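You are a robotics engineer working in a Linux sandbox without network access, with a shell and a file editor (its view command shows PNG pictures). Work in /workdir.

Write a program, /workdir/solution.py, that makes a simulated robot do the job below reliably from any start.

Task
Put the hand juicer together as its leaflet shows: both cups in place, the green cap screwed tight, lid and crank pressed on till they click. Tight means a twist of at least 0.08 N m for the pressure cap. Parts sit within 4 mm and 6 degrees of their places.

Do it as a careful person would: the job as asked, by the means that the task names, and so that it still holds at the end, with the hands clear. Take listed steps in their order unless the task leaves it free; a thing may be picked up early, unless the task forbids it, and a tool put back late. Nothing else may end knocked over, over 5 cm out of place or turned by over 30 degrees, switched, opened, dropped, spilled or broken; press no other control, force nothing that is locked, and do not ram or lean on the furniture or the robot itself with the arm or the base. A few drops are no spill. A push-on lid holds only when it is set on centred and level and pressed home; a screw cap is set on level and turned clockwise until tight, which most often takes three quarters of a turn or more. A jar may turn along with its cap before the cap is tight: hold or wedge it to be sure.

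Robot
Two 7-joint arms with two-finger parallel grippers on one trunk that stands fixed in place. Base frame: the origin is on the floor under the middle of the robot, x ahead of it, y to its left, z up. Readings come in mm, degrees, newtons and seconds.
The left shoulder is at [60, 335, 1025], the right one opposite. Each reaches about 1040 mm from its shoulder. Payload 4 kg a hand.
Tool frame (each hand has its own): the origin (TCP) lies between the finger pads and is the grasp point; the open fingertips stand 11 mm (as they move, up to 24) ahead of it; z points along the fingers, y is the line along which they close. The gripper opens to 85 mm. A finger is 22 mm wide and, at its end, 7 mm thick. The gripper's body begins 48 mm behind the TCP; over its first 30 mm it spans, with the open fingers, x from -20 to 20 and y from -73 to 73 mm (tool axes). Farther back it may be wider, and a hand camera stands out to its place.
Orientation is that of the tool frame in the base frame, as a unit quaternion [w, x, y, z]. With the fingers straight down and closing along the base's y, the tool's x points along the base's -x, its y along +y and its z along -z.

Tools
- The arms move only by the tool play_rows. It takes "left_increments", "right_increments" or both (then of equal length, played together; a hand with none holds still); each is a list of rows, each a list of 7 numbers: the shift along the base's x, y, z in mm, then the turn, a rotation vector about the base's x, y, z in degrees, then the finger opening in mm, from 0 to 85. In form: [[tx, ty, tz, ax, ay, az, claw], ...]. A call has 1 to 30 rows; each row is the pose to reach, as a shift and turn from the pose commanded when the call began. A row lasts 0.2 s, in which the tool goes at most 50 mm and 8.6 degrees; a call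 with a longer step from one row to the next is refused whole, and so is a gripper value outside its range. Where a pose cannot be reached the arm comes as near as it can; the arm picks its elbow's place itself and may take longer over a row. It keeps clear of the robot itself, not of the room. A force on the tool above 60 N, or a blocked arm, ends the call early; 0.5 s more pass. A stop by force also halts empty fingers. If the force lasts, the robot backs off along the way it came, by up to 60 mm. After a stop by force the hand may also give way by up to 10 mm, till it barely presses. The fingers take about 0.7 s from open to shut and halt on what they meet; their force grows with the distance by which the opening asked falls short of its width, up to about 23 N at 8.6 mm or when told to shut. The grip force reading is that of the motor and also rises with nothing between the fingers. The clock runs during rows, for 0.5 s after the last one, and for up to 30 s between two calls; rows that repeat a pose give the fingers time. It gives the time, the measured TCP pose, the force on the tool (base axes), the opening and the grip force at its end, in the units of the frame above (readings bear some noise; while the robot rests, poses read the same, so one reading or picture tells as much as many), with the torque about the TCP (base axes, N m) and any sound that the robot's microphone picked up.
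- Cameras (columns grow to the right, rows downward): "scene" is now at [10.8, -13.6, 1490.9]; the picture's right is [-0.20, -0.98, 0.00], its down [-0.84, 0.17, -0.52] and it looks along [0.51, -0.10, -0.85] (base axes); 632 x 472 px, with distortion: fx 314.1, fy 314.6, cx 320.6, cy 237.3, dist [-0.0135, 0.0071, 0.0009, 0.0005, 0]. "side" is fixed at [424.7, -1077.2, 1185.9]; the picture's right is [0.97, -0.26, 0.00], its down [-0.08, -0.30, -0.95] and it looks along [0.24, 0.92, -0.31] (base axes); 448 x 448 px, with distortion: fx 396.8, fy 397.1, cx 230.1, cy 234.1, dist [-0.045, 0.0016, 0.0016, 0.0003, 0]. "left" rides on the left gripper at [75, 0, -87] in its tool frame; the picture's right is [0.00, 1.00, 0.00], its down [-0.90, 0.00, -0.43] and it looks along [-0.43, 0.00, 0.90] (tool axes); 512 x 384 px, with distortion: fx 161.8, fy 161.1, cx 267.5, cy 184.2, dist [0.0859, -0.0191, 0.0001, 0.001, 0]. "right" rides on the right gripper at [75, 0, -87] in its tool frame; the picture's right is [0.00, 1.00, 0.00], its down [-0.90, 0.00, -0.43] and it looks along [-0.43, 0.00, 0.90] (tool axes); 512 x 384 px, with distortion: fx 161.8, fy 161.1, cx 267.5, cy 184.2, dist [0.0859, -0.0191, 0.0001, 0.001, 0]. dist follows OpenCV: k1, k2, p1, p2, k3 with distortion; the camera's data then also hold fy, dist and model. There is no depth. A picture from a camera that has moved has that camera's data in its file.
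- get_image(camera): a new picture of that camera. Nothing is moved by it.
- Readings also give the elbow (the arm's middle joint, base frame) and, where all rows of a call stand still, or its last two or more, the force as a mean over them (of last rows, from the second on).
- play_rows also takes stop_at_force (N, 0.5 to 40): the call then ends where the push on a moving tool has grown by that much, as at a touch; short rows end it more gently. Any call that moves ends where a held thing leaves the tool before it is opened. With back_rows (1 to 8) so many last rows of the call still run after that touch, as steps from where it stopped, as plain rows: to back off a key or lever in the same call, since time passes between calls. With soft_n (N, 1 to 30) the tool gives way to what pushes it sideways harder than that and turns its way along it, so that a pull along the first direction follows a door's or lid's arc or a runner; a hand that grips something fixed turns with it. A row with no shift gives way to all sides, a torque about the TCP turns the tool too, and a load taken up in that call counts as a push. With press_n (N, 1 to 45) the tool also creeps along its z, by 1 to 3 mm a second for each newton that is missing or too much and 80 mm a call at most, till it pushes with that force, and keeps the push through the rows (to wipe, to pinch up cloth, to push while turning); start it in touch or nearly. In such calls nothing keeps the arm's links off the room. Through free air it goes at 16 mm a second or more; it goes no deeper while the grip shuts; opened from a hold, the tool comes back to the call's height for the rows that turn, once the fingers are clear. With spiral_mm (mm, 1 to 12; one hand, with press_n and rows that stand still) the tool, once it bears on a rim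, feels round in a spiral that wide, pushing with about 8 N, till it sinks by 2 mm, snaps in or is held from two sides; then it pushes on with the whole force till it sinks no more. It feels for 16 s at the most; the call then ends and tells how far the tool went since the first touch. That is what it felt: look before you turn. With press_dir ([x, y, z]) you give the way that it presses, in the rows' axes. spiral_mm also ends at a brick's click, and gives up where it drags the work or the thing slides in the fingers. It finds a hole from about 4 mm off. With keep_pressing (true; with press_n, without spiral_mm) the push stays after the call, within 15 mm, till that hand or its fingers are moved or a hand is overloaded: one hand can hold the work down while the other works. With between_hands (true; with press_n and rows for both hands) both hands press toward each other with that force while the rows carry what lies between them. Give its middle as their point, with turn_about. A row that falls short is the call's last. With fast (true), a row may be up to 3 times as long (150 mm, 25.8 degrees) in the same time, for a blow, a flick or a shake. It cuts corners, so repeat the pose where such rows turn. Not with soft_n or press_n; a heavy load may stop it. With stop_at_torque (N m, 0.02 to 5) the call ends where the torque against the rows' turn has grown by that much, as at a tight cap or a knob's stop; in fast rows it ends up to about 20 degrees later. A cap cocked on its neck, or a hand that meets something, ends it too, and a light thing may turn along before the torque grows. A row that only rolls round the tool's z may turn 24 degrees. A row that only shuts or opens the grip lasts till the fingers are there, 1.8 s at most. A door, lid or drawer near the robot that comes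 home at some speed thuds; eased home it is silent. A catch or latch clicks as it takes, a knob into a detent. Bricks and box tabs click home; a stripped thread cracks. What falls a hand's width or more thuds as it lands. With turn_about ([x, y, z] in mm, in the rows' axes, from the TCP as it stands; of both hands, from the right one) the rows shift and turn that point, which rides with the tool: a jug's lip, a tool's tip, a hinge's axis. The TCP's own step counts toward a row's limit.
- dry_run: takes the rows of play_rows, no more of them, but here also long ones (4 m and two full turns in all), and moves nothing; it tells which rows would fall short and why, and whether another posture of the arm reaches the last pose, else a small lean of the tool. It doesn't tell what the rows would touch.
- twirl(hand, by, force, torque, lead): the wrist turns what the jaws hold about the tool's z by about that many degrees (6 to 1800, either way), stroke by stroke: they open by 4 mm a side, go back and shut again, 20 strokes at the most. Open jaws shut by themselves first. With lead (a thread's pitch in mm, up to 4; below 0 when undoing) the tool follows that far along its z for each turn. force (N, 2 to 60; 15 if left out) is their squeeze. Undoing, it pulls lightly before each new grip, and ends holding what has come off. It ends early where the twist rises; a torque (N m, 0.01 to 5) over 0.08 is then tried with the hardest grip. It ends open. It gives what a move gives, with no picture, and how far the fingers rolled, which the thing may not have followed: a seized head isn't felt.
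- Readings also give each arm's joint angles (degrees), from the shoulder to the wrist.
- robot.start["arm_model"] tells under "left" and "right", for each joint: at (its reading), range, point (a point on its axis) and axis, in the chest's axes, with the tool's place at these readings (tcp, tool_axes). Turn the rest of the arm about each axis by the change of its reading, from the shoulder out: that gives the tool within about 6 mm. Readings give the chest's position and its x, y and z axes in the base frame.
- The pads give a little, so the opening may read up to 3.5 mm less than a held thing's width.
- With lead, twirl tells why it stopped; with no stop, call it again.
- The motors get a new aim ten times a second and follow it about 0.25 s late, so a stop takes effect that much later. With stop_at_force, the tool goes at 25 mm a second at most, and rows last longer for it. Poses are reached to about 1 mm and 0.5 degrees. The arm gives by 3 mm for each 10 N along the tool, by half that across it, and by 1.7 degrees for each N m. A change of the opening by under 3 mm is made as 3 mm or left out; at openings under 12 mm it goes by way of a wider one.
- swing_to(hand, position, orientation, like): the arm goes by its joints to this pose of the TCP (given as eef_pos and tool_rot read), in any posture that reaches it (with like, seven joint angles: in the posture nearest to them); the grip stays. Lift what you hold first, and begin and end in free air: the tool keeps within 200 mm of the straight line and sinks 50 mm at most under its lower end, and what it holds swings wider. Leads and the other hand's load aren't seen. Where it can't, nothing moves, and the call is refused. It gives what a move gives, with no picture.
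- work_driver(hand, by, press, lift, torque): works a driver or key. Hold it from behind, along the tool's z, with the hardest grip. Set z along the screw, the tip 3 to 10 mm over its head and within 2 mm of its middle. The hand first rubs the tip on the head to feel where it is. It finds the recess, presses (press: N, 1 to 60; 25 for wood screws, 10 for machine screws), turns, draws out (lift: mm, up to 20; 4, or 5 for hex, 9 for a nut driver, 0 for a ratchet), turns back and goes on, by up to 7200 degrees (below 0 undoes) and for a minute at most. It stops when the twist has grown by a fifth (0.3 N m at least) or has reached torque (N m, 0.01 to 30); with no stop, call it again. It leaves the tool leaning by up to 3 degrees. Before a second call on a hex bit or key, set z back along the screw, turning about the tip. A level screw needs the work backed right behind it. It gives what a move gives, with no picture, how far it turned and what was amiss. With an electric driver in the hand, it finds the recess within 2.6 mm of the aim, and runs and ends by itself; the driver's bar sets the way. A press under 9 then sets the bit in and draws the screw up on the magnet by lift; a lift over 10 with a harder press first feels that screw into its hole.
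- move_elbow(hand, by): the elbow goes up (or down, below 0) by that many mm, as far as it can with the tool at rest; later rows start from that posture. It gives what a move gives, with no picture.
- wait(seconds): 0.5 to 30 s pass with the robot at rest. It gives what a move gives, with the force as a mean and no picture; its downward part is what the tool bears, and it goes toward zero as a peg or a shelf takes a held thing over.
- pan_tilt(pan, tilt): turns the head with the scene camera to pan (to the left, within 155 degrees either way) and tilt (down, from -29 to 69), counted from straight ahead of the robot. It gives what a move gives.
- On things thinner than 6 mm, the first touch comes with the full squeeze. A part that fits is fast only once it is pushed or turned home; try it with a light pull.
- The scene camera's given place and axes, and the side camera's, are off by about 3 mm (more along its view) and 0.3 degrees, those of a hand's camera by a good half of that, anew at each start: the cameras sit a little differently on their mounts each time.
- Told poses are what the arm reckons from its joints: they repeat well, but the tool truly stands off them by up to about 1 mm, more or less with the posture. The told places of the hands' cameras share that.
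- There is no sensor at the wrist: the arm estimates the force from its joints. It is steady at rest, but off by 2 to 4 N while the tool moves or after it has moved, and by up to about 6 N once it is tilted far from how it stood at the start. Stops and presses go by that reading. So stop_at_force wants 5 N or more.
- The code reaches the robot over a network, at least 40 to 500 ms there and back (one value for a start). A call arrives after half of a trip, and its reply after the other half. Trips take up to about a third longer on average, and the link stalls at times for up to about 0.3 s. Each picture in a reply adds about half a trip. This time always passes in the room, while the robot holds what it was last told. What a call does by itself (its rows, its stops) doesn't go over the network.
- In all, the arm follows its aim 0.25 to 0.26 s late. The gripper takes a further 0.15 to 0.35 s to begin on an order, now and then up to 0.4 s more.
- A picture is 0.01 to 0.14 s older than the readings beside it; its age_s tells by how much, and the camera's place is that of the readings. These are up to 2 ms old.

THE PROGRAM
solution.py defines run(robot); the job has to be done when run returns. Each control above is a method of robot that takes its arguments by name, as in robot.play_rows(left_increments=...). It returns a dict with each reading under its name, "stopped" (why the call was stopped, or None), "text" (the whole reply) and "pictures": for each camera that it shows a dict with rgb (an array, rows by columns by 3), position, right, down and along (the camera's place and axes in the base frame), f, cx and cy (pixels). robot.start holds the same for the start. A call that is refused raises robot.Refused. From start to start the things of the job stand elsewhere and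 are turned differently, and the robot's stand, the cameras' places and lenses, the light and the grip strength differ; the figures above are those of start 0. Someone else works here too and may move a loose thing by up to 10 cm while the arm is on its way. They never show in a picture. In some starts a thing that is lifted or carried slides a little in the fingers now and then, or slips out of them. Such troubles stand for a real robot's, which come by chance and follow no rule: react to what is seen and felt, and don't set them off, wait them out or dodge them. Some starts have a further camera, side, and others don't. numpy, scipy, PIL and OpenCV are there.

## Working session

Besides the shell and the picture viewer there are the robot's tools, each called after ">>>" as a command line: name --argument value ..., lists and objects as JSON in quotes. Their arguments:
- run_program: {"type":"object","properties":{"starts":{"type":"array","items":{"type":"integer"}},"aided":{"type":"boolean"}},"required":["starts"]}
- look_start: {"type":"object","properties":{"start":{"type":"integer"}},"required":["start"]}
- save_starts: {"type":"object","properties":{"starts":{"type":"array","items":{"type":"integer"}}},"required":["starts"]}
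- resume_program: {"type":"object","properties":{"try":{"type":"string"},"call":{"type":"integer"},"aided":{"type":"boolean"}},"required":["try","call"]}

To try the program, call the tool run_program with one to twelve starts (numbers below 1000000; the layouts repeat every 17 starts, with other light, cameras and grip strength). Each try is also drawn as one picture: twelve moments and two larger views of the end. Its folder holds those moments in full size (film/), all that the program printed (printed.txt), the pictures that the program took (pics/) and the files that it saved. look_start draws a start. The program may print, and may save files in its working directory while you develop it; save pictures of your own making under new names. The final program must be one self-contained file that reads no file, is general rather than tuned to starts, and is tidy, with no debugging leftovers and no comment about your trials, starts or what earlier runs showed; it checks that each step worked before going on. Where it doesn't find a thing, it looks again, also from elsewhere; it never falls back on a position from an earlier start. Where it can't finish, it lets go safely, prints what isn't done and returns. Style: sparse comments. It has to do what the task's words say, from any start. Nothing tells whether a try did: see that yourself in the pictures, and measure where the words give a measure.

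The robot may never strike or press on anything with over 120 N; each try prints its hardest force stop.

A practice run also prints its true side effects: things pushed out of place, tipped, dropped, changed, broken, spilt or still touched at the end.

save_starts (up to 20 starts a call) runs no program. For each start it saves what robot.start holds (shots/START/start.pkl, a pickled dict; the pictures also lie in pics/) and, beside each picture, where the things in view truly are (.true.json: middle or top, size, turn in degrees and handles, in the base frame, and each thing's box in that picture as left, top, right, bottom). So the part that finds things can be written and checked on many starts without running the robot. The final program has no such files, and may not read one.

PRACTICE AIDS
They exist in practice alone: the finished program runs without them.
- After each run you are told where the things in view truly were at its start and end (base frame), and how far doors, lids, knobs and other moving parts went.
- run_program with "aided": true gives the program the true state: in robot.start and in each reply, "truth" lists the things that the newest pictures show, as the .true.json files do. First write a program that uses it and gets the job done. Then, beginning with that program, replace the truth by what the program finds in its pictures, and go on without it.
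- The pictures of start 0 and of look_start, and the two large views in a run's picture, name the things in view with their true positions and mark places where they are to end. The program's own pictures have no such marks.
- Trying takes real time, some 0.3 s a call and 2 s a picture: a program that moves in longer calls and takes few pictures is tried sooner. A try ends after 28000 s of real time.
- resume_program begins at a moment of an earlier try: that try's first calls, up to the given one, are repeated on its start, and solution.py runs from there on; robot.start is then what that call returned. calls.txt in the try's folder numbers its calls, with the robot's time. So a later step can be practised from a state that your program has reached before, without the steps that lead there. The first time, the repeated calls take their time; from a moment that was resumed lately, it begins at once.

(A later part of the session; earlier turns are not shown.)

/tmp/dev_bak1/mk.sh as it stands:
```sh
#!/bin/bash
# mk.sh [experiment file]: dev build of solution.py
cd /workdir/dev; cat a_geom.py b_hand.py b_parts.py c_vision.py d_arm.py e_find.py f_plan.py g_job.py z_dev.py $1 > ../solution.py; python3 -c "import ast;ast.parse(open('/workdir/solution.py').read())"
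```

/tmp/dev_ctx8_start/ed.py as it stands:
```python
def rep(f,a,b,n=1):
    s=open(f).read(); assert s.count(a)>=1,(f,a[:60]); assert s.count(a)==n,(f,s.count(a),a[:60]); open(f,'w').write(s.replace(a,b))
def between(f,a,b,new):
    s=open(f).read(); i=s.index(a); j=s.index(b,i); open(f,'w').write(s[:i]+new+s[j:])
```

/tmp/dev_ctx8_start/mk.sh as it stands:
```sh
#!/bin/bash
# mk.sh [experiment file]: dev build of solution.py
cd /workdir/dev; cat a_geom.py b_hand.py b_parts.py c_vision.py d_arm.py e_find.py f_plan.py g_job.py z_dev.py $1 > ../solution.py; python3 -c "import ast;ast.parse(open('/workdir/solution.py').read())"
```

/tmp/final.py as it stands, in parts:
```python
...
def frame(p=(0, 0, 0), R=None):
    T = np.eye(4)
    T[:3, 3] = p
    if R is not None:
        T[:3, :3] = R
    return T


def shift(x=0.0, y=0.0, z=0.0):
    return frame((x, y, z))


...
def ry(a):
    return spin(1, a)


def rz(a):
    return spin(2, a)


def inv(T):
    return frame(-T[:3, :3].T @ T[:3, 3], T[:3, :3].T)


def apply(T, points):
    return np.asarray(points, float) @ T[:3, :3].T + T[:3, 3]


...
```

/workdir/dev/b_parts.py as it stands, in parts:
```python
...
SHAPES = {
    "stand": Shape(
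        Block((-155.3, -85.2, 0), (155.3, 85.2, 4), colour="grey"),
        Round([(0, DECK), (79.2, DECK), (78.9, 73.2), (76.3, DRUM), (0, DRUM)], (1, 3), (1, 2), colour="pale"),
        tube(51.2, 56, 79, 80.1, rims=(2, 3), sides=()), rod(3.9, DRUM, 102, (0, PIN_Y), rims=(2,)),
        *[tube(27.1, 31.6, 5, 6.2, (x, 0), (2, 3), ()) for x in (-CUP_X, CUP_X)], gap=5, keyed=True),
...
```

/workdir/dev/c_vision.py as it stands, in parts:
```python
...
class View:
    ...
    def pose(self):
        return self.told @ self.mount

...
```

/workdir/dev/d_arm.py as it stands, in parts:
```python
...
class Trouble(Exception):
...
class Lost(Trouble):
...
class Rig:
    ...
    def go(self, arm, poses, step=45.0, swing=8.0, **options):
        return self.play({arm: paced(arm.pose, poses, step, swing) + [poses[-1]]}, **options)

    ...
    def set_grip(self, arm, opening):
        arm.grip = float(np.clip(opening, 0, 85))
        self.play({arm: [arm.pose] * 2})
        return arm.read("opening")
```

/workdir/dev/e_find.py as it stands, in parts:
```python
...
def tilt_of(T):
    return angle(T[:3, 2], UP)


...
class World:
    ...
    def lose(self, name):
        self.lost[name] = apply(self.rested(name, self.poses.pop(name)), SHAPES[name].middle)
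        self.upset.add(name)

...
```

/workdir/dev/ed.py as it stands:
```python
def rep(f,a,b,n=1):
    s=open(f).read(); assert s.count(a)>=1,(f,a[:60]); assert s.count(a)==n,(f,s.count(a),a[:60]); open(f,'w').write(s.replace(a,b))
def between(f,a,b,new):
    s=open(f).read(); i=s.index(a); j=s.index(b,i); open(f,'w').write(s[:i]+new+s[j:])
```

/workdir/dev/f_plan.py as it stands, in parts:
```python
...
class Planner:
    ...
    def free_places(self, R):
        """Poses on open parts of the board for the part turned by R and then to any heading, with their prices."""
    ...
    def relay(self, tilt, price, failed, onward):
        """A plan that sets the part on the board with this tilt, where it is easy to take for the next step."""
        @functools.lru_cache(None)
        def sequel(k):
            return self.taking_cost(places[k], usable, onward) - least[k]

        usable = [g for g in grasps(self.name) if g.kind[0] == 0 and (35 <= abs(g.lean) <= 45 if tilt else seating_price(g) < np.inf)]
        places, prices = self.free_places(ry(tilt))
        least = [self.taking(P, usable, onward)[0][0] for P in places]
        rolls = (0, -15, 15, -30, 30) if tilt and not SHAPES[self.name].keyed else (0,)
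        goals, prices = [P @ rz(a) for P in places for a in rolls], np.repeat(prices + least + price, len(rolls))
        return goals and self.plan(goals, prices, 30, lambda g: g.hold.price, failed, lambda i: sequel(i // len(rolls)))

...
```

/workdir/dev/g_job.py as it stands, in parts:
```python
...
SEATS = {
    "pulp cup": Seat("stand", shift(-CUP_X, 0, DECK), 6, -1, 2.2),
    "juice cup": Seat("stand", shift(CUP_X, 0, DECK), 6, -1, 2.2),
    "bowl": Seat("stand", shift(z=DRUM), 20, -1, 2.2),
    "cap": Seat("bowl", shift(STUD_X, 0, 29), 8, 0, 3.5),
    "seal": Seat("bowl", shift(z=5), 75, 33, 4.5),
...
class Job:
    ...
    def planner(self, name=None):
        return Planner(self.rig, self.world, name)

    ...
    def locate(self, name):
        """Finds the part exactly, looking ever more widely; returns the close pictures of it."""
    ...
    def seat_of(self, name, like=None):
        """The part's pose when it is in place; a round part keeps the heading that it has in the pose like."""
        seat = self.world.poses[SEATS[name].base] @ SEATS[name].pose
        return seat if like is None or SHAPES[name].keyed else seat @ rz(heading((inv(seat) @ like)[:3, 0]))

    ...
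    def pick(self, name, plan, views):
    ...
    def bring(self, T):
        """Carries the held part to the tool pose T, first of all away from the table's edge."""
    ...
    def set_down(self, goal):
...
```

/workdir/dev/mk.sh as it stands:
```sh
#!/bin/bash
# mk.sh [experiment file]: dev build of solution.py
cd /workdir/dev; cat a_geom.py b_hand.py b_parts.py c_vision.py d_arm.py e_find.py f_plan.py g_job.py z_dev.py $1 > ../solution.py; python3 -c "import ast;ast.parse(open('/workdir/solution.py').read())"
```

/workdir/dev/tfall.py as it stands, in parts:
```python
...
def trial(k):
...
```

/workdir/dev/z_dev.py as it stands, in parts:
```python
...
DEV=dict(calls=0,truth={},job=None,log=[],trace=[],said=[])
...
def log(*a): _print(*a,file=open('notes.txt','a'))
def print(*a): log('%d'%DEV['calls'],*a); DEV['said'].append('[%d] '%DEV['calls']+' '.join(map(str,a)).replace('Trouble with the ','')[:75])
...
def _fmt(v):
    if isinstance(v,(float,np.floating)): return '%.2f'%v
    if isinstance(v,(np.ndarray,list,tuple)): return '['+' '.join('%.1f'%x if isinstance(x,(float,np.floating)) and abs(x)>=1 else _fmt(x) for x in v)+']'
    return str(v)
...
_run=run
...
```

```bash
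cd /workdir/dev; cp t.py t2.py; cat > t.py <<'E'
from ed import *
rep('f_plan.py',"""        rolls = (0, -15, 15, -30, 30) if tilt and not SHAPES[self.name].keyed else (0,)
""","""        on_end = abs(self.world.poses[self.name][2, 2]) > 0.9
        rolls = (0,) if not tilt or SHAPES[self.name].keyed else range(0, 360, 30) if on_end else (0, -15, 15, -30, 30)
""")
E
python3 t.py; python3 t2.py | sed -n '2p;4p;6p;8p'; python3 - <<'E'
from tfall import *
for k in (59,63): print(trial(k))
E
```

```text
(np.float64(10.424356567248775), (1, -125, 0), np.float64(69.0)) 2.504183769226074
(np.float64(16.66836003281686), (1, -110, 0), np.float64(69.0)) 3.389655113220215
(np.float64(14.354261636845706), (1, 110, 0), np.float64(69.0)) 3.225139856338501
(np.float64(9.960606313495129), (1, -125, 0), np.float64(69.0)) 2.141207218170166
(True, '59 L13 strainer t180 at [ 441. -515.] gap 0: str:r(1, 110)>[ 642. -316.] 14.1, str:l(0, -24) 10.3 (16s)')
(True, '63 L7 strainer t180 at [512. 378.] gap 0: str:l(1, -125)>[534. 206.] 10.4, str:l(0, 8) 4.8 (10s)')
```

```bash
cd /workdir/dev; cat > x13.py <<'E'

def experiment(robot):
    rng=np.random.default_rng(int(np.asarray(robot.start['pictures']['scene']['rgb'],np.int64).sum())%100003)
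    todo=set(map(str,rng.choice(['auger','strainer','lid','pusher','crank','bowl','flip'],4,False,np.array([4,4,2.5,1,1.5,1.5,1.5])/16))); log('will drop',todo)
    insert,put=Job.insert,Job.put_in_place
    def dropping(self):
        load,arm,name=self.load,self.load.arm,self.load.name
        if name in todo:
            todo.discard(name); off=apply(rz(rng.uniform(0,360)),(rng.uniform(3,35),0,0))
            self.bring(frame(off)@shift(z=SEATS[name].entry+16)@self.seat_of(name,load.plan.goal)@inv(load.pose))
            self.rig.set_grip(arm,load.width+22); self.rig.go(arm,[shift(z=30)@arm.pose]); self.rig.set_grip(arm,0)
            log('%d DROPPED'%DEV['calls'],name,_fmt(off))
            self.world.poses[name]=shift(z=-30)@arm.pose@load.pose
            raise Trouble('it slipped out of the fingers')
        return insert(self)
    def flipping(self,name):
        if name=='strainer' and 'flip' in todo:
            todo.discard('flip')
            for tilt in (69,180):
                views=self.locate(name)
                if abs(tilt_of(self.world.poses[name])-tilt)<25: continue
                pl=self.planner(name); goals,prices=pl.free_places(ry(tilt)); rolls=range(0,360,30) if tilt<180 else (0,)
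                plan=pl.plan([P@rz(a) for P in goals for a in rolls],np.repeat(prices,len(rolls)),30,lambda g:g.hold.price)
                if not plan: break
                self.pick(name,plan,views); self.set_down(plan.goal)
            log('%d DROPPED'%DEV['calls'],'flip',tilt_of(self.world.poses[name])); self.world.lose(name)
        return put(self,name)
    Job.insert,Job.put_in_place=dropping,flipping
    Lost.tries=12
    _run(robot)
E
./mk.sh x13.py
```

```text
(no output)
```

>>> run_program --starts '[274,275,276,277,278,279,280,281]' --aided true

```text
start 274: the program ran to its end; ended at 1007 s after 515 calls; force stops 0; side effects: none; picture: runs/047_start274/film.png
truly, at the start (base frame, mm): juicer stand middle [617.0, -75.0, 804.0], turned -91.0 degrees; juice cup middle [570.0, -409.0, 784.0], turned -82.0 degrees; juicer bowl middle [517.0, 289.0, 792.0], turned -94.0 degrees; seal ring middle [470.0, 104.0, 756.0], turned -142.0 degrees; auger middle [431.0, -403.0, 823.0], turned 48.0 degrees; strainer middle [687.0, -297.0, 788.0], turned -91.0 degrees; pulp cup middle [474.0, -110.0, 784.0], turned -90.0 degrees; pusher middle [738.0, -117.0, 773.0], turned 102.0 degrees; juicer lid middle [702.0, -438.0, 779.0], turned -96.0 degrees; crank middle [631.0, 111.0, 765.0], turned 48.0 degrees; pressure cap middle [755.0, 171.0, 761.0], turned -122.0 degrees; juicer board middle [597.0, -74.0, 748.0], turned -91.0 degrees
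truly, at the end (base frame, mm): juicer stand middle [617.0, -75.0, 804.0], turned -91.0 degrees; juice cup middle [613.0, -193.0, 790.0], turned -69.0 degrees; juicer bowl middle [626.0, -76.0, 872.0], turned -91.0 degrees; seal ring middle [615.0, -76.0, 841.0], turned -145.0 degrees; auger middle [576.0, -100.0, 923.0], turned 98.0 degrees; strainer middle [613.0, -80.0, 885.0], turned -3.0 degrees; pulp cup middle [620.0, 43.0, 790.0], turned 14.0 degrees; pusher middle [738.0, -117.0, 773.0], turned 102.0 degrees; juicer lid middle [702.0, -438.0, 779.0], turned -96.0 degrees; crank middle [631.0, 111.0, 765.0], turned 48.0 degrees; pressure cap middle [618.0, 28.0, 865.0], turned 161.0 degrees; kitchen cloth middle [638.0, -711.0, 763.0], its own corners [[606.0, -807.0, 746.0], [680.0, -779.0, 741.0], [649.0, -630.0, 741.0], [530.0, -682.0, 741.0]], 24% lying open
done 6; [114] bowl: it slipped out of the fingers. [394] auger: it slipped out of the fingers. [512] auger: it is not to be found. [512] Stopped: the auger could not be put in place. Not done: auger, lid, pusher,

start 275: the program ran to its end; ended at 1448 s after 902 calls; force stops 0; side effects: none; picture: runs/047_start275/film.png
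truly, at the start (base frame, mm): juicer stand middle [494.0, -13.0, 804.0], turned -90.0 degrees; juice cup middle [708.0, -153.0, 767.0], turned 105.0 degrees; juicer bowl middle [498.0, 339.0, 792.0], turned -170.0 degrees; seal ring middle [665.0, -77.0, 744.0], turned 115.0 degrees; auger middle [492.0, -234.0, 823.0], turned 161.0 degrees; strainer middle [707.0, -286.0, 775.0], turned -109.0 degrees; pulp cup middle [313.0, 196.0, 784.0], turned -157.0 degrees; pusher middle [353.0, -72.0, 773.0], turned 121.0 degrees; juicer lid middle [430.0, -432.0, 778.0], turned -132.0 degrees; crank middle [349.0, 60.0, 765.0], turned -64.0 degrees; pressure cap middle [661.0, 158.0, 755.0], turned -93.0 degrees; juicer board middle [474.0, -13.0, 748.0], turned -90.0 degrees
truly, at the end (base frame, mm): juicer stand middle [494.0, -13.0, 804.0], turned -90.0 degrees; juice cup middle [494.0, -132.0, 790.0], turned 156.0 degrees; juicer bowl middle [503.0, -12.0, 872.0], turned -90.0 degrees; seal ring middle [493.0, -12.0, 841.0], turned 129.0 degrees; auger middle [493.0, -12.0, 921.0], turned -72.0 degrees; strainer middle [493.0, -12.0, 882.0], turned -120.0 degrees; pulp cup middle [494.0, 104.0, 790.0], turned 129.0 degrees; pusher middle [528.0, -13.0, 947.0], turned -177.0 degrees; juicer lid middle [493.0, -12.0, 927.0], turned -91.0 degrees; crank middle [460.0, -12.0, 995.0], turned -90.0 degrees; pressure cap middle [493.0, 92.0, 865.0], turned 96.0 degrees; kitchen cloth middle [538.0, -761.0, 763.0], its own corners [[506.0, -857.0, 746.0], [580.0, -829.0, 741.0], [549.0, -680.0, 741.0], [430.0, -732.0, 741.0]], 24% lying open
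done 10; [136] juice cup: it slid in the fingers. [157] juice cup: it slid in the fingers. [249] bowl: it slipped out of the fingers. [639] auger: it slipped out of the fingers. [807] crank: it slipped out of the fingers. [837] crank: it slipped out of the fingers.

start 276: the program ran to its end; ended at 1802 s after 967 calls; force stops 0; side effects: none; picture: runs/047_start276/film.png
truly, at the start (base frame, mm): juicer stand middle [509.0, 94.0, 804.0], turned -91.0 degrees; juice cup middle [330.0, -91.0, 784.0], turned 81.0 degrees; juicer bowl middle [556.0, 502.0, 792.0], turned 3.0 degrees; seal ring middle [377.0, -5.0, 756.0], turned -1.0 degrees; auger middle [412.0, -158.0, 823.0], turned 8.0 degrees; strainer middle [704.0, -170.0, 775.0], turned 57.0 degrees; pulp cup middle [426.0, 302.0, 784.0], turned -107.0 degrees; pusher middle [650.0, 144.0, 773.0], turned -59.0 degrees; juicer lid middle [536.0, -276.0, 779.0], turned 162.0 degrees; crank middle [660.0, 48.0, 758.0], turned -21.0 degrees; pressure cap middle [563.0, 361.0, 761.0], turned -47.0 degrees; juicer board middle [489.0, 95.0, 748.0], turned -91.0 degrees
truly, at the end (base frame, mm): juicer stand middle [509.0, 94.0, 804.0], turned -91.0 degrees; juice cup middle [507.0, -23.0, 790.0], turned -11.0 degrees; juicer bowl middle [518.0, 94.0, 872.0], turned -91.0 degrees; seal ring middle [508.0, 95.0, 841.0], turned 132.0 degrees; auger middle [508.0, 94.0, 921.0], turned -138.0 degrees; strainer middle [509.0, 95.0, 882.0], turned 93.0 degrees; pulp cup middle [512.0, 214.0, 790.0], turned -49.0 degrees; pusher middle [544.0, 93.0, 947.0], turned 65.0 degrees; juicer lid middle [508.0, 94.0, 927.0], turned -91.0 degrees; crank middle [475.0, 96.0, 995.0],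 turned -92.0 degrees; pressure cap middle [511.0, 198.0, 865.0], turned -44.0 degrees; kitchen cloth middle [538.0, -661.0, 763.0], its own corners [[506.0, -757.0, 746.0], [579.0, -729.0, 741.0], [549.0, -580.0, 741.0], [430.0, -632.0, 741.0]], 24% lying open
done 10; [355] strainer: it is no longer where it was. [468] strainer: it slipped out of the fingers. [544] auger: it slipped out of the fingers. [653] auger: it does not go in. [786] pusher: it slipped out of the fingers.

start 277: the simulator could not run this start; take another

start 278: the program ran to its end; ended at 1196 s after 625 calls; force stops 0; side effects: ju auger on the floor; picture: runs/047_start278/film.png
truly, at the start (base frame, mm): juicer stand middle [514.0, 95.0, 804.0], turned -88.0 degrees; juice cup middle [472.0, -116.0, 784.0], turned 4.0 degrees; juicer bowl middle [451.0, 479.0, 792.0], turned 57.0 degrees; seal ring middle [320.0, 208.0, 754.0], turned -156.0 degrees; auger middle [344.0, -25.0, 823.0], turned 147.0 degrees; strainer middle [659.0, -141.0, 788.0], turned -77.0 degrees; pulp cup middle [649.0, 330.0, 784.0], turned -73.0 degrees; pusher middle [376.0, -271.0, 773.0], turned -78.0 degrees; juicer lid middle [487.0, -310.0, 779.0], turned -83.0 degrees; crank middle [356.0, 272.0, 765.0], turned 41.0 degrees; pressure cap middle [531.0, 282.0, 761.0], turned -10.0 degrees; juicer board middle [495.0, 95.0, 748.0], turned -88.0 degrees
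truly, at the end (base frame, mm): juicer stand middle [514.0, 95.0, 804.0], turned -88.0 degrees; juice cup middle [519.0, -23.0, 790.0], turned 126.0 degrees; juicer bowl middle [524.0, 95.0, 872.0], turned -87.0 degrees; seal ring middle [514.0, 94.0, 841.0], turned 136.0 degrees; auger middle [441.0, -198.0, 29.0], turned 132.0 degrees; strainer middle [514.0, 95.0, 882.0], turned -156.0 degrees; pulp cup middle [509.0, 213.0, 790.0], turned -56.0 degrees; pusher middle [376.0, -271.0, 773.0], turned -78.0 degrees; juicer lid middle [487.0, -310.0, 779.0], turned -83.0 degrees; crank middle [356.0, 272.0, 765.0], turned 41.0 degrees; pressure cap middle [509.0, 199.0, 865.0], turned -31.0 degrees; kitchen cloth middle [537.0, -661.0, 763.0], its own corners [[506.0, -757.0, 746.0], [579.0, -729.0, 741.0], [549.0, -581.0, 741.0], [430.0, -632.0, 741.0]], 24% lying open
done 6; [106] bowl: it slipped out of the fingers. [293] seal: the right arm cannot get there. [445] strainer: it slipped out of the fingers. [517] auger: it slipped out of the fingers. [624] auger: it is not to be found. [624] Stopped: the auger could not be put in place. Not done: auger, lid, pusher,

start 279: the program ran to its end; ended at 1243 s after 588 calls; force stops 0; side effects: none; picture: runs/047_start279/film.png
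truly, at the start (base frame, mm): juicer stand middle [569.0, -112.0, 804.0], turned -88.0 degrees; juice cup middle [407.0, -256.0, 784.0], turned -63.0 degrees; juicer bowl middle [552.0, 279.0, 792.0], turned -62.0 degrees; seal ring middle [388.0, -24.0, 756.0], turned 69.0 degrees; auger middle [401.0, -424.0, 823.0], turned 137.0 degrees; strainer middle [702.0, -376.0, 788.0], turned -113.0 degrees; pulp cup middle [421.0, 83.0, 784.0], turned -88.0 degrees; pusher middle [463.0, -507.0, 773.0], turned 160.0 degrees; juicer lid middle [553.0, -381.0, 779.0], turned -2.0 degrees; crank middle [362.0, 67.0, 757.0], turned -170.0 degrees; pressure cap middle [709.0, -132.0, 761.0], turned 116.0 degrees; juicer board middle [549.0, -113.0, 748.0], turned -88.0 degrees
truly, at the end (base frame, mm): juicer stand middle [569.0, -112.0, 804.0], turned -88.0 degrees; juice cup middle [574.0, -230.0, 790.0], turned -74.0 degrees; juicer bowl middle [578.0, -112.0, 872.0], turned -88.0 degrees; seal ring middle [568.0, -112.0, 841.0], turned 43.0 degrees; auger middle [559.0, -158.0, 923.0], turned 160.0 degrees; strainer middle [569.0, -117.0, 885.0], turned 50.0 degrees; pulp cup middle [564.0, 6.0, 790.0], turned 5.0 degrees; pusher middle [463.0, -507.0, 773.0], turned 160.0 degrees; juicer lid middle [553.0, -381.0, 779.0], turned -2.0 degrees; crank middle [361.0, 67.0, 757.0], turned -170.0 degrees; pressure cap middle [564.0, -8.0, 865.0], turned -103.0 degrees
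done 6; [377] strainer: the left arm was stopped: stopped in row 3 (left hand): the held  [379] strainer: it slipped out of the fingers. [473] auger: it slipped out of the fingers. [587] auger: it is not to be found. [587] Stopped: the auger could not be put in place. Not done: auger, lid, pusher,

start 280: the program ran to its end; ended at 1530 s after 848 calls; force stops 0; side effects: none; picture: runs/047_start280/film.png
truly, at the start (base frame, mm): juicer stand middle [572.0, 29.0, 804.0], turned -86.0 degrees; juice cup middle [342.0, -253.0, 767.0], turned -86.0 degrees; juicer bowl middle [465.0, 365.0, 792.0], turned 16.0 degrees; seal ring middle [425.0, 130.0, 756.0], turned -86.0 degrees; auger middle [447.0, -370.0, 823.0], turned 123.0 degrees; strainer middle [660.0, -186.0, 788.0], turned -86.0 degrees; pulp cup middle [420.0, 220.0, 784.0], turned -86.0 degrees; pusher middle [693.0, 92.0, 773.0], turned 169.0 degrees; juicer lid middle [642.0, -353.0, 779.0], turned 151.0 degrees; crank middle [408.0, -50.0, 764.0], turned 127.0 degrees; pressure cap middle [607.0, 241.0, 761.0], turned -10.0 degrees; juicer board middle [552.0, 28.0, 748.0], turned -86.0 degrees; juicer leaflet middle [874.0, -237.0, 873.0], turned -94.0 degrees
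truly, at the end (base frame, mm): juicer stand middle [572.0, 29.0, 804.0], turned -86.0 degrees; juice cup middle [579.0, -89.0, 790.0], turned -171.0 degrees; juicer bowl middle [583.0, 29.0, 872.0], turned -86.0 degrees; seal ring middle [573.0, 28.0, 841.0], turned -52.0 degrees; auger middle [573.0, 28.0, 921.0], turned -32.0 degrees; strainer middle [572.0, 29.0, 882.0], turned -33.0 degrees; pulp cup middle [564.0, 147.0, 790.0], turned -8.0 degrees; pusher middle [608.0, 31.0, 947.0], turned 155.0 degrees; juicer lid middle [573.0, 28.0, 927.0], turned -86.0 degrees; crank middle [540.0, 26.0, 995.0], turned -86.0 degrees; pressure cap middle [566.0, 132.0, 865.0], turned -6.0 degrees; kitchen cloth middle [587.0, -661.0, 763.0], its own corners [[556.0, -757.0, 746.0], [629.0, -729.0, 741.0], [599.0, -581.0, 741.0], [480.0, -632.0, 741.0]], 24% lying open
done 10; [112] juice cup: it slipped out of the fingers. [455] strainer: it slipped out of the fingers. [490] strainer: it slipped out of the fingers. [562] auger: it slipped out of the fingers. [765] crank: it slipped out of the fingers.

start 281: the program ran to its end; ended at 1308 s after 722 calls; force stops 0; side effects: none; picture: runs/047_start281/film.png
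truly, at the start (base frame, mm): juicer stand middle [588.0, -52.0, 804.0], turned -90.0 degrees; juice cup middle [485.0, -260.0, 784.0], turned 165.0 degrees; juicer bowl middle [589.0, 324.0, 792.0], turned -89.0 degrees; seal ring middle [447.0, 94.0, 756.0], turned -26.0 degrees; auger middle [505.0, -385.0, 823.0], turned 139.0 degrees; strainer middle [664.0, -272.0, 788.0], turned -90.0 degrees; pulp cup middle [428.0, 230.0, 784.0], turned 58.0 degrees; pusher middle [747.0, -182.0, 761.0], turned 111.0 degrees; juicer lid middle [662.0, -416.0, 779.0], turned 143.0 degrees; crank middle [448.0, -46.0, 773.0], turned 0.0 degrees; pressure cap middle [478.0, 315.0, 761.0], turned 62.0 degrees; juicer board middle [568.0, -52.0, 748.0], turned -90.0 degrees
truly, at the end (base frame, mm): juicer stand middle [588.0, -52.0, 804.0], turned -90.0 degrees; juice cup middle [589.0, -170.0, 790.0], turned 149.0 degrees; juicer bowl middle [598.0, -52.0, 872.0], turned -90.0 degrees; seal ring middle [588.0, -52.0, 841.0], turned -29.0 degrees; auger middle [587.0, -52.0, 921.0], turned -88.0 degrees; strainer middle [588.0, -52.0, 882.0], turned 158.0 degrees; pulp cup middle [587.0, 66.0, 790.0], turned 134.0 degrees; pusher middle [623.0, -52.0, 947.0], turned 155.0 degrees; juicer lid middle [588.0, -52.0, 927.0], turned -90.0 degrees; crank middle [554.0, -53.0, 995.0], turned -88.0 degrees; pressure cap middle [589.0, 52.0, 865.0], turned 77.0 degrees; kitchen cloth middle [638.0, -761.0, 763.0], its own corners [[606.0, -857.0, 746.0], [680.0, -829.0, 741.0], [649.0, -680.0, 741.0], [530.0, -732.0, 741.0]], 24% lying open
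done 10; [359] strainer: it slipped out of the fingers. [465] lid: it slipped out of the fingers. [644] crank: it slipped out of the fingers.
```

```bash
cd /workdir; for s in 274 279 278 276; do echo "== $s"; sed -n '/DROPPED auger/,$p' runs/047_start$s/notes.txt | grep -v "track\|base \|swing_to\|move_elbow" | cut -c1-190 | head -22; done; echo; tail -4 runs/047_start277/notes.txt | cut -c1-150; ls -la --time-style=full-iso runs/047_start277 | head -20
```

```text
== 274
394 DROPPED auger [29.3 14.7 0.00]
394 Trouble with the auger: it slipped out of the fingers.
409 727s lodged auger: scores=[0.29 0.26 0.20 0.11 0.15 0.19 0.13 0.26 0.11 0.16 0.09 0.17 0.19 0.22 0.26 0.14 0.20 0.13 0.10 0.20] 
409 727s wide auger: score=0.29 at=[632.9 -72.4 906.4] 
415 762s located auger: score=0.37 by=257.34 err[103.7 188.7 -145.4] tilt 80:103
422 778s located auger: score=0.19 by=0.00 err[103.7 188.7 -145.4] tilt 80:103
435 795s wide auger: score=0.35 at=[567.2 -198.2 763.4] err[103.7 188.7 -145.4] tilt 80:103
442 831s located auger: score=0.23 by=386.77 err[198.1 -370.0 -154.9] tilt 84:103
448 844s located auger: score=0.23 by=199.81 err[186.4 -171.0 -142.1] tilt 76:103
471 874s lodged auger: scores=[0.17 0.20 0.17 0.17 0.18 0.16 0.16 0.20 0.18 0.15 0.18 0.12 0.16 0.16 0.14 0.05 0.17 0.11 0.05 0.16] err[186.4 -171.0 -142.1] tilt 76:103
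471 874s wide auger: score=0.31 at=[623.1 -24.0 849.1] err[186.4 -171.0 -142.1] tilt 76:103
477 912s located auger: score=0.28 by=230.16 err[36.5 -169.7 -146.9] tilt 80:103
483 925s located auger: score=0.22 by=394.69 err[380.7 -362.8 -157.1] tilt 81:103
506 956s lodged auger: scores=[0.17 0.22 0.17 0.17 0.15 0.17 0.18 0.21 0.18 0.17 0.15 0.15 0.13 0.14 0.13 0.16 0.13 0.04 0.15 0.04] err[380.7 -362.8 -157.1] tilt 81:103
506 956s wide auger: score=0.23 at=[913.8 -400.1 775.3] err[380.7 -362.8 -157.1] tilt 81:103
512 994s located auger: score=0.15 by=0.00 err[338.9 -370.6 -156.4] tilt 97:103
512 Trouble with the auger: it is not to be found.
512 Stopped: the auger could not be put in place. Not done: auger, lid, pusher, crank.
== 279
473 DROPPED auger [14.6 28.2 0.00]
473 Trouble with the auger: it slipped out of the fingers.
487 955s lodged auger: scores=[0.14 0.10 0.18 0.17 0.09 0.16 0.16 0.20 0.16 0.12 0.18 0.17 0.15 0.16 0.15 0.17 0.12 0.11 0.11 0.16] 
487 955s wide auger: score=0.20 at=[570.5 -108.9 888.3] 
493 991s located auger: score=0.28 by=336.19 err[35.8 290.4 -145.9] tilt 84:102
500 1006s located auger: score=0.18 by=0.00 err[35.8 290.4 -145.9] tilt 84:102
513 1028s lodged auger: scores=[] err[35.8 290.4 -145.9] tilt 84:102
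513 1028s wide auger: score=0.13 at=[686.4 359.4 777.1] err[35.8 290.4 -145.9] tilt 84:102
519 1065s located auger: score=0.11 by=0.00 err[129.1 447.4 -134.5] tilt 81:102
548 1117s lodged auger: scores=[0.21 0.21 0.19 0.16 0.06 0.20 0.22 0.17 0.16 0.12 0.19 0.19 0.17 0.19 0.18 0.07 0.11 0.14 0.07 0.20] err[129.1 447.4 -134.5] tilt 81:102
548 1117s wide auger: score=0.22 at=[605.2 -105.2 896.1] err[129.1 447.4 -134.5] tilt 81:102
554 1153s located auger: score=0.18 by=0.00 err[5.7 -4.4 -15.7] tilt 81:102
581 1201s lodged auger: scores=[0.22 0.19 0.22 0.17 0.21 0.04 0.16 0.16 0.12 0.18 0.18 0.18 0.15 0.14 0.21 0.09 0.14 0.10 0.14 0.15] err[5.7 -4.4 -15.7] tilt 81:102
581 1201s wide auger: score=0.27 at=[755.2 -580.9 754.4] err[5.7 -4.4 -15.7] tilt 81:102
587 1237s located auger: score=0.17 by=0.00 err[262.2 -444.7 -153.8] tilt 78:102
587 Trouble with the auger: it is not to be found.
587 Stopped: the auger could not be put in place. Not done: auger, lid, pusher, crank.
== 278
517 DROPPED auger [-18.9 2.1 0.00]
517 Trouble with the auger: it slipped out of the fingers.
531 940s lodged auger: scores=[0.03 0.02 0.04 0.03 0.02 0.03 0.03 0.03 0.03 0.03 0.03 0.02 0.03 0.03 0.02 0.02 0.02 0.02 0.02 0.02] 
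531 940s wide auger: score=0.25 at=[570.3 -407.0 755.7] 
540 983s located auger: score=0.15 by=0.00 err[84.2 -155.2 737.6] tilt 81:80
552 999s lodged auger: scores=[] err[84.2 -155.2 737.6] tilt 81:80
552 999s wide auger: score=0.18 at=[821.8 -459.3 755.5] err[84.2 -155.2 737.6] tilt 81:80
558 1035s located auger: score=0.14 by=0.00 err[358.4 -327.6 738.5] tilt 80:80
585 1076s lodged auger: scores=[0.08 0.07 0.06 0.07 0.07 0.07 0.05 0.02 0.02 0.01 0.02 0.06 0.01 0.02 0.05 0.06 0.02 0.02 0.02 0.01] err[358.4 -327.6 738.5] tilt 80:80
585 1076s wide auger: score=0.23 at=[728.6 -504.9 764.5] err[358.4 -327.6 738.5] tilt 80:80
591 1113s located auger: score=0.18 by=0.00 err[291.4 -236.1 737.8] tilt 88:80
618 1155s lodged auger: scores=[0.08 0.07 0.06 0.07 0.06 0.06 0.02 0.02 0.02 0.01 0.07 0.06 0.02 0.05 0.03 0.01 0.06 0.04 0.02 0.04] err[291.4 -236.1 737.8] tilt 88:80
618 1155s wide auger: score=0.19 at=[730.5 -489.1 760.5] err[291.4 -236.1 737.8] tilt 88:80
624 1190s located auger: score=0.14 by=0.00 err[292.9 -220.3 735.0] tilt 87:80
624 Trouble with the auger: it is not to be found.
624 Stopped: the auger could not be put in place. Not done: auger, lid, pusher, crank.
== 276
544 DROPPED auger [-5.0 -3.7 0.00]
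544 Trouble with the auger: it slipped out of the fingers.
557 1098s lodged auger: scores=[0.48 0.36 0.30 0.30 0.18 0.25 0.36 0.26 0.20 0.23 0.25 0.18 0.17 0.20 0.17 0.20 0.16 0.19 0.20 0.17] 
557 1098s wide auger: score=0.48 at=[505.4 94.8 905.0] 
563 1135s located auger: score=0.51 by=0.27 err[-1.3 0.3 -0.7] tilt 54:54
563 1135s plan auger: arm=left kind=[0 20 0] cost=2.34 final=True opening=35.80 goal=[507.8 95.4 849.8] err[-1.3 0.3 -0.7] tilt 54:54
   [564] of 16: left hand would fall short: row 14, 15, 16 (row 14: the arm would meet the robot's body; short by 1.0 mm and 46.0 degrees; another posture of the arm reaches the last pose)
564 1135s out of reach left: joints=[30.0 6.8 15.0 101.5 -15.4 70.9 -36.9] to=[393.8 27.3 1025.4] z=[0.45 0.35 -0.82] 
572 1153s pregrasp auger: score=0.29 err[-1.3 0.3 -0.7] tilt 54:54
572 1153s pregrasp again auger: score=0.33 by=1.31 err[-1.3 0.3 -0.7] tilt 54:54
575 1159s gripped auger: width=13.70 expected=13.80 err[-1.3 0.4 -0.7] tilt 54:54
577 1161s in hand auger: support=[0.37 70.0] moved=[-0.35 0.08 0.19 -0.25 0.25 -0.09] err[-1.7 0.3 -1.8] tilt 54:54
584 1170s in hand auger: support=[0.42 297.4] moved=[1.2 -0.82 0.04 0.55 1.5 0.18] err[-0.9 -0.4 -0.4] tilt 0:1
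587 1177s lowered auger: left=63.00 force=[-0.70 -1.0 -0.10] err[-0.5 -3.5 -0.1] tilt 0:2
591 1178s in hand auger: support=[0.47 305.9] moved=[-5.0 -0.20 5.9 1.4 1.4 0.47] err[-0.6 -3.1 -0.1] tilt 0:2
594 1186s lowered auger: left=55.99 force=[0.10 1.0 2.2] err[0.5 -2.3 -7.1] tilt 0:4
598 1188s in hand auger: support=[0.47 308.7] moved=[-0.16 0.06 -0.44 0.13 -0.18 0.05] err[1.3 -1.9 -7.7] tilt 0:4
601 1196s lowered auger: left=56.35 force=[2.0 1.7 3.8] err[0.5 -0.9 -7.8] tilt 0:3
605 1198s in hand auger: support=[0.45 311.4] moved=[0.16 0.13 0.07 0.16 0.28 0.06] err[1.1 -1.2 -7.3] tilt 0:3
608 1207s lowered auger: left=56.41 force=[-0.20 0.50 1.8] err[0.8 -1.8 -6.7] tilt 0:4
612 1209s in hand auger: support=[0.44 317.1] moved=[0.17 0.09 0.16 0.09 -0.45 0.03] err[1.1 -1.5 -7.0] tilt 0:4
615 1217s lowered auger: left=56.10 force=[0.70 -1.0 0.50] err[1.9 -2.0 -7.0] tilt 0:3

157 290s located bowl: score=0.30 by=1.11 err[-1.2 0.2 0.8] tilt 0:0 yaw 0.2
   [159] swing_to left
171 321s lodged bowl: scores=[0.03 0.10 0.05 0.09 0.09 0.02 0.08 0.06 0.02 0.08 0.03 0.08 0.06 0.02 0.02 0.03 0.05 0.02 0.08 0.02] err[-1.2 0.2 0.8] t
171 321s wide bowl: score=0.28 at=[657.9 -23.7 836.4] err[-1.2 0.2 0.8] tilt 0:0 yaw 0.2
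total 168
drwxr-xr-x   4 agent agent   4096 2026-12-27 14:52:50.883622296 +0000 .
drwxr-xr-x 223 agent agent  12288 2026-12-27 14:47:30.479608782 +0000 ..
drwxr-xr-x   2 agent agent  12288 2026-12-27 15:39:29.577937322 +0000 .link
-rw-r--r--   1 agent agent   3366 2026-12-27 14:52:50.889013515 +0000 ck_bowl.pkl
-rw-r--r--   1 agent agent   3363 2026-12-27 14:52:06.018727401 +0000 ck_juice_cup.pkl
-rw-r--r--   1 agent agent   3360 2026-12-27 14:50:56.307803120 +0000 ck_pulp_cup.pkl
-rw-r--r--   1 agent agent   4557 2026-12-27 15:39:29.315740329 +0000 notes.txt
drwxr-xr-x   2 agent agent   4096 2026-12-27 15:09:08.798705910 +0000 pics
-rw-r--r--   1 agent agent      0 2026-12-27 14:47:30.259608772 +0000 printed.txt
-rw-r--r--   1 agent agent 115330 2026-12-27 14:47:29.921551061 +0000 solution.py
```

```bash
cd /workdir; echo "== 275"; sed -n '/located juice cup/,/seated juice/p' runs/047_start275/notes.txt | grep -v "track\|base \|swing_to\|move_elbow" | cut -c1-190 | head -40; grep -H -A4 "DROPPED" runs/047_start2{75,76,78,79,80,81}/notes.txt | grep "DROPPED\|located\|lodged" | cut -c10-200 | sed 's/notes.txt//'
```

```text
== 275
65 114s located juice cup: score=0.41 by=1.09 err[0.9 -0.5 -0.2] tilt 87:88
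65 114s plan juice cup: arm=right kind=[0 110 0] cost=8.67 final=False opening=78.50 goal=[574.2 -375.6 777.1] err[0.9 -0.5 -0.2] tilt 87:88
70 123s pregrasp juice cup: score=0.38 err[0.9 -0.5 -0.2] tilt 87:88
73 129s gripped juice cup: width=56.40 expected=56.50 err[0.8 -0.4 -0.2] tilt 87:88
75 130s in hand juice cup: support=[0.32 357.2] moved=[0.21 -0.07 -0.50 -0.20 -0.60 0.55] err[0.9 -0.3 -0.3] tilt 88:88
79 136s in hand juice cup: support=[0.36 382.5] moved=[-1.7 -0.82 2.5 0.20 0.88 -0.53] err[0.5 -0.1 0.5] tilt 87:86
81 139s set down juice cup: left=1.08 err[-0.7 -1.3 -2.7] tilt 87:87
91 153s located juice cup: score=0.37 by=4.15 err[0.1 -1.1 0.4] tilt 87:88
91 153s follow strainer: share=0.14 score=0.31 by=2.51 err[0.8 -0.6 -2.7] tilt 71:70
91 153s plan juice cup: arm=right kind=[0 -24 0] cost=7.37 final=True opening=78.50 goal=[493.6 -132.3 758.1] err[0.1 -1.1 0.4] tilt 87:88
96 165s pregrasp juice cup: score=0.38 err[0.1 -1.1 0.4] tilt 87:88
99 170s gripped juice cup: width=56.80 expected=56.50 err[0.4 -0.5 0.0] tilt 87:88
101 172s in hand juice cup: support=[0.42 443.0] moved=[0.66 0.23 1.4 -0.32 0.08 0.13] err[0.8 1.1 -0.7] tilt 87:88
109 184s in hand juice cup: support=[0.21 559.1] moved=[2.4 -0.18 -3.5 1.2 9.6 -0.68] err[15.6 -28.3 -40.6] tilt 0:127
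111 189s lowered juice cup: left=-0.16 force=[0.80 -6.3 2.1] err[10.0 -14.7 -51.1] tilt 0:163
116 196s NOT SEATED juice cup: share=0.33 off=[1.9 4.2 1.0] tilt=2.10 yaw=-0.00 err[0.5 -2.5 -1.9] tilt 2:174
123 203s located juice cup: score=0.37 by=2.33 err[-1.4 -1.9 -2.9] tilt 178:174
123 203s plan juice cup: arm=right kind=[1 135 0] cost=20.38 final=False opening=67 goal=[574.2 -375.6 777.1] err[-1.4 -1.9 -2.9] tilt 178:174
128 218s pregrasp juice cup: score=0.29 err[-1.4 -1.9 -2.9] tilt 178:174
128 218s pregrasp again juice cup: score=0.42 by=2.60 err[-1.4 -1.9 -2.9] tilt 178:174
131 224s gripped juice cup: width=55.80 expected=55 err[1.6 -1.0 -2.9] tilt 178:175
133 225s in hand juice cup: support=[0.37 486.0] moved=[18.0 -1.2 12.5 -0.22 -1.5 0.22] err[1.8 -0.2 -1.8] tilt 178:175
136 Trouble with the juice cup: it slid in the fingers.
144 237s located juice cup: score=0.40 by=0.56 err[2.0 -0.7 -2.1] tilt 175:174
144 237s plan juice cup: arm=right kind=[1 -135 0] cost=12.34 final=False opening=67 goal=[574.2 -375.6 777.1] err[2.0 -0.7 -2.1] tilt 175:174
149 251s pregrasp juice cup: score=0.48 err[2.0 -0.7 -2.1] tilt 175:174
152 257s gripped juice cup: width=55.10 expected=55 err[1.7 -1.0 -2.1] tilt 175:174
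154 259s in hand juice cup: support=[0.42 432.5] moved=[-15.7 -0.22 19.6 -0.26 -0.33 -0.26] err[2.3 -0.8 23.8] tilt 175:175
157 Trouble with the juice cup: it slid in the fingers.
167 278s located juice cup: score=0.54 by=2.45 err[0.6 -0.8 -3.5] tilt 177:175
167 278s plan juice cup: arm=right kind=[1 145 0] cost=12.84 final=False opening=67 goal=[574.2 -375.6 777.1] err[0.6 -0.8 -3.5] tilt 177:175
173 293s pregrasp juice cup: score=0.28 err[0.6 -0.8 -3.5] tilt 177:175
173 293s pregrasp again juice cup: score=0.46 by=5.58 err[0.6 -0.8 -3.5] tilt 177:175
176 299s gripped juice cup: width=55.80 expected=55 err[0.6 -0.7 -3.4] tilt 177:175
178 300s in hand juice cup: support=[0.36 471.9] moved=[-1.3 -0.67 -2.5 -1.5 0.34 1.1] err[0.4 -0.7 -2.7] tilt 177:176
182 308s in hand juice cup: support=[0.36 471.3] moved=[-0.88 -0.06 0.52 0.01 -0.14 -0.00] err[0.3 -0.8 0.4] tilt 87:86
184 312s set down juice cup: left=1.48 err[-0.3 -0.9 -0.4] tilt 87:86
193 323s located juice cup: score=0.38 by=3.98 err[-0.4 -0.6 0.0] tilt 87:88
193 323s plan juice cup: arm=right kind=[0 -24 0] cost=7.34 final=True opening=78.50 goal=[494.4 -131.2 758.1] err[-0.4 -0.6 0.0] tilt 87:88
198 330s pregrasp juice cup: score=0.40 err[-0.4 -0.6 0.0] tilt 87:88
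start275/:249 DROPPED bowl [24.6 -12.9 0.00]
start275/-266 423s lodged bowl: scores=[0.01 0.02 0.05 0.02 0.04 0.01 0.02 0.01 0.02 0.01 0.04 0.03 0.02 0.02 0.11 0.04 0.02 0.01 0.10 0.07] 
start275/:545 DROPPED flip 179.94926019129727
start275/-565 966s located strainer: score=0.40 by=2.38 err[1.9 -0.8 2.4] tilt 177:180
start275/:639 DROPPED auger [0.69 -3.6 0.00]
start275/-659 1099s located auger: score=0.53 by=0.49 err[0.3 -0.2 0.3] tilt 0:0
start276/:328 DROPPED flip 179.72471568320617
start276/-348 637s located strainer: score=0.36 by=1.54 err[-0.0 -0.2 1.6] tilt 177:180
start276/:468 DROPPED strainer [1.1 8.8 0.00]
start276/-482 946s lodged strainer: scores=[0.37 0.51 0.33 0.30 0.30 0.55 0.27 0.24 0.22 0.29 0.20 0.19 0.23 0.31 0.21 0.20 0.22 0.17 0.22 0.22] 
start276/-488 982s located strainer: score=0.53 by=0.29 err[-1.3 1.1 -0.5] tilt 47:47
start276/:544 DROPPED auger [-5.0 -3.7 0.00]
start276/-557 1098s lodged auger: scores=[0.48 0.36 0.30 0.30 0.18 0.25 0.36 0.26 0.20 0.23 0.25 0.18 0.17 0.20 0.17 0.20 0.16 0.19 0.20 0.17] 
start276/-563 1135s located auger: score=0.51 by=0.27 err[-1.3 0.3 -0.7] tilt 54:54
start276/:786 DROPPED pusher [-13.5 1.4 0.00]
start278/:106 DROPPED bowl [4.4 25.5 0.00]
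start278/-126 230s located bowl: score=0.30 by=0.36 err[-0.2 -0.2 0.7] tilt 0:0 yaw -0.1
start278/:382 DROPPED flip 179.67023510581515
start278/-401 715s located strainer: score=0.40 by=1.37 err[0.4 0.1 3.0] tilt 178:180
start278/:445 DROPPED strainer [12.0 22.5 0.00]
start278/-458 804s lodged strainer: scores=[0.65 0.30 0.31 0.65 0.65 0.28 0.32 0.32 0.33 0.44 0.29 0.30 0.31 0.38 0.27 0.26 0.28 0.25 0.31 0.28] 
start278/-464 840s located strainer: score=0.66 by=0.47 err[0.6 1.0 0.6] tilt 32:32
start278/:517 DROPPED auger [-18.9 2.1 0.00]
start278/-531 940s lodged auger: scores=[0.03 0.02 0.04 0.03 0.02 0.03 0.03 0.03 0.03 0.03 0.03 0.02 0.03 0.03 0.02 0.02 0.02 0.02 0.02 0.02] 
start279/:345 DROPPED flip 179.62342282184142
start279/-358 671s lodged strainer: scores=[0.09 0.14 0.26 0.06 0.22 0.27 0.23 0.28 0.30 0.04 0.06 0.25 0.30 0.30 0.20 0.09 0.16 0.12 0.18 0.24] 
start279/-365 709s located strainer: score=0.34 by=0.78 err[1.7 -0.3 2.2] tilt 178:180
start279/:473 DROPPED auger [14.6 28.2 0.00]
start279/-487 955s lodged auger: scores=[0.14 0.10 0.18 0.17 0.09 0.16 0.16 0.20 0.16 0.12 0.18 0.17 0.15 0.16 0.15 0.17 0.12 0.11 0.11 0.16] 
start279/-493 991s located auger: score=0.28 by=336.19 err[35.8 290.4 -145.9] tilt 84:102
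start280/:420 DROPPED flip 179.70522241936695
start280/-439 755s located strainer: score=0.40 by=0.85 err[2.3 -1.3 2.6] tilt 178:180
start280/:490 DROPPED strainer [13.5 3.4 0.00]
start280/-504 885s lodged strainer: scores=[0.30 0.27 0.25 0.37 0.37 0.61 0.28 0.61 0.22 0.35 0.28 0.24 0.27 0.22 0.24 0.23 0.35 0.26 0.28 0.30] 
start280/-510 920s located strainer: score=0.60 by=0.23 err[-0.3 -0.5 -0.6] tilt 45:45
start280/:562 DROPPED auger [8.5 -5.6 0.00]
start280/-579 1022s lodged auger: scores=[0.40 0.44 0.25 0.23 0.44 0.27 0.27 0.23 0.24 0.30 0.39 0.26 0.20 0.21 0.13 0.16 0.21 0.21 0.19 0.19] 
start280/:765 DROPPED crank [14.6 -25.8 0.00]
start280/-789 1427s located crank: score=0.58 by=0.67 err[-0.2 -1.0 0.5] tilt 0:0 yaw -0.6
start281/:323 DROPPED flip 70.18984898392674
start281/-342 585s located strainer: score=0.63 by=0.11 err[0.6 -0.1 -0.8] tilt 70:70
start281/:359 DROPPED strainer [-4.9 -8.4 0.00]
start281/-373 628s lodged strainer: scores=[0.54 0.37 0.55 0.29 0.22 0.55 0.24 0.54 0.27 0.21 0.22 0.25 0.23 0.19 0.23 0.19 0.20 0.20 0.25 0.28] 
start281/-379 662s located strainer: score=0.55 by=0.78 err[0.0 -0.2 0.2] tilt 47:47
start281/:465 DROPPED lid [-7.3 30.9 0.00]
start281/-486 853s located lid: score=0.23 by=12.95 err[21.0 -37.6 -84.7] tilt 0:49 yaw 171.7
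start281/-494 867s located lid: score=0.25 by=388.22 err[-128.9 -386.6 -177.1] tilt 29:49
start281/:644 DROPPED crank [-4.2 -20.2 0.00]
```

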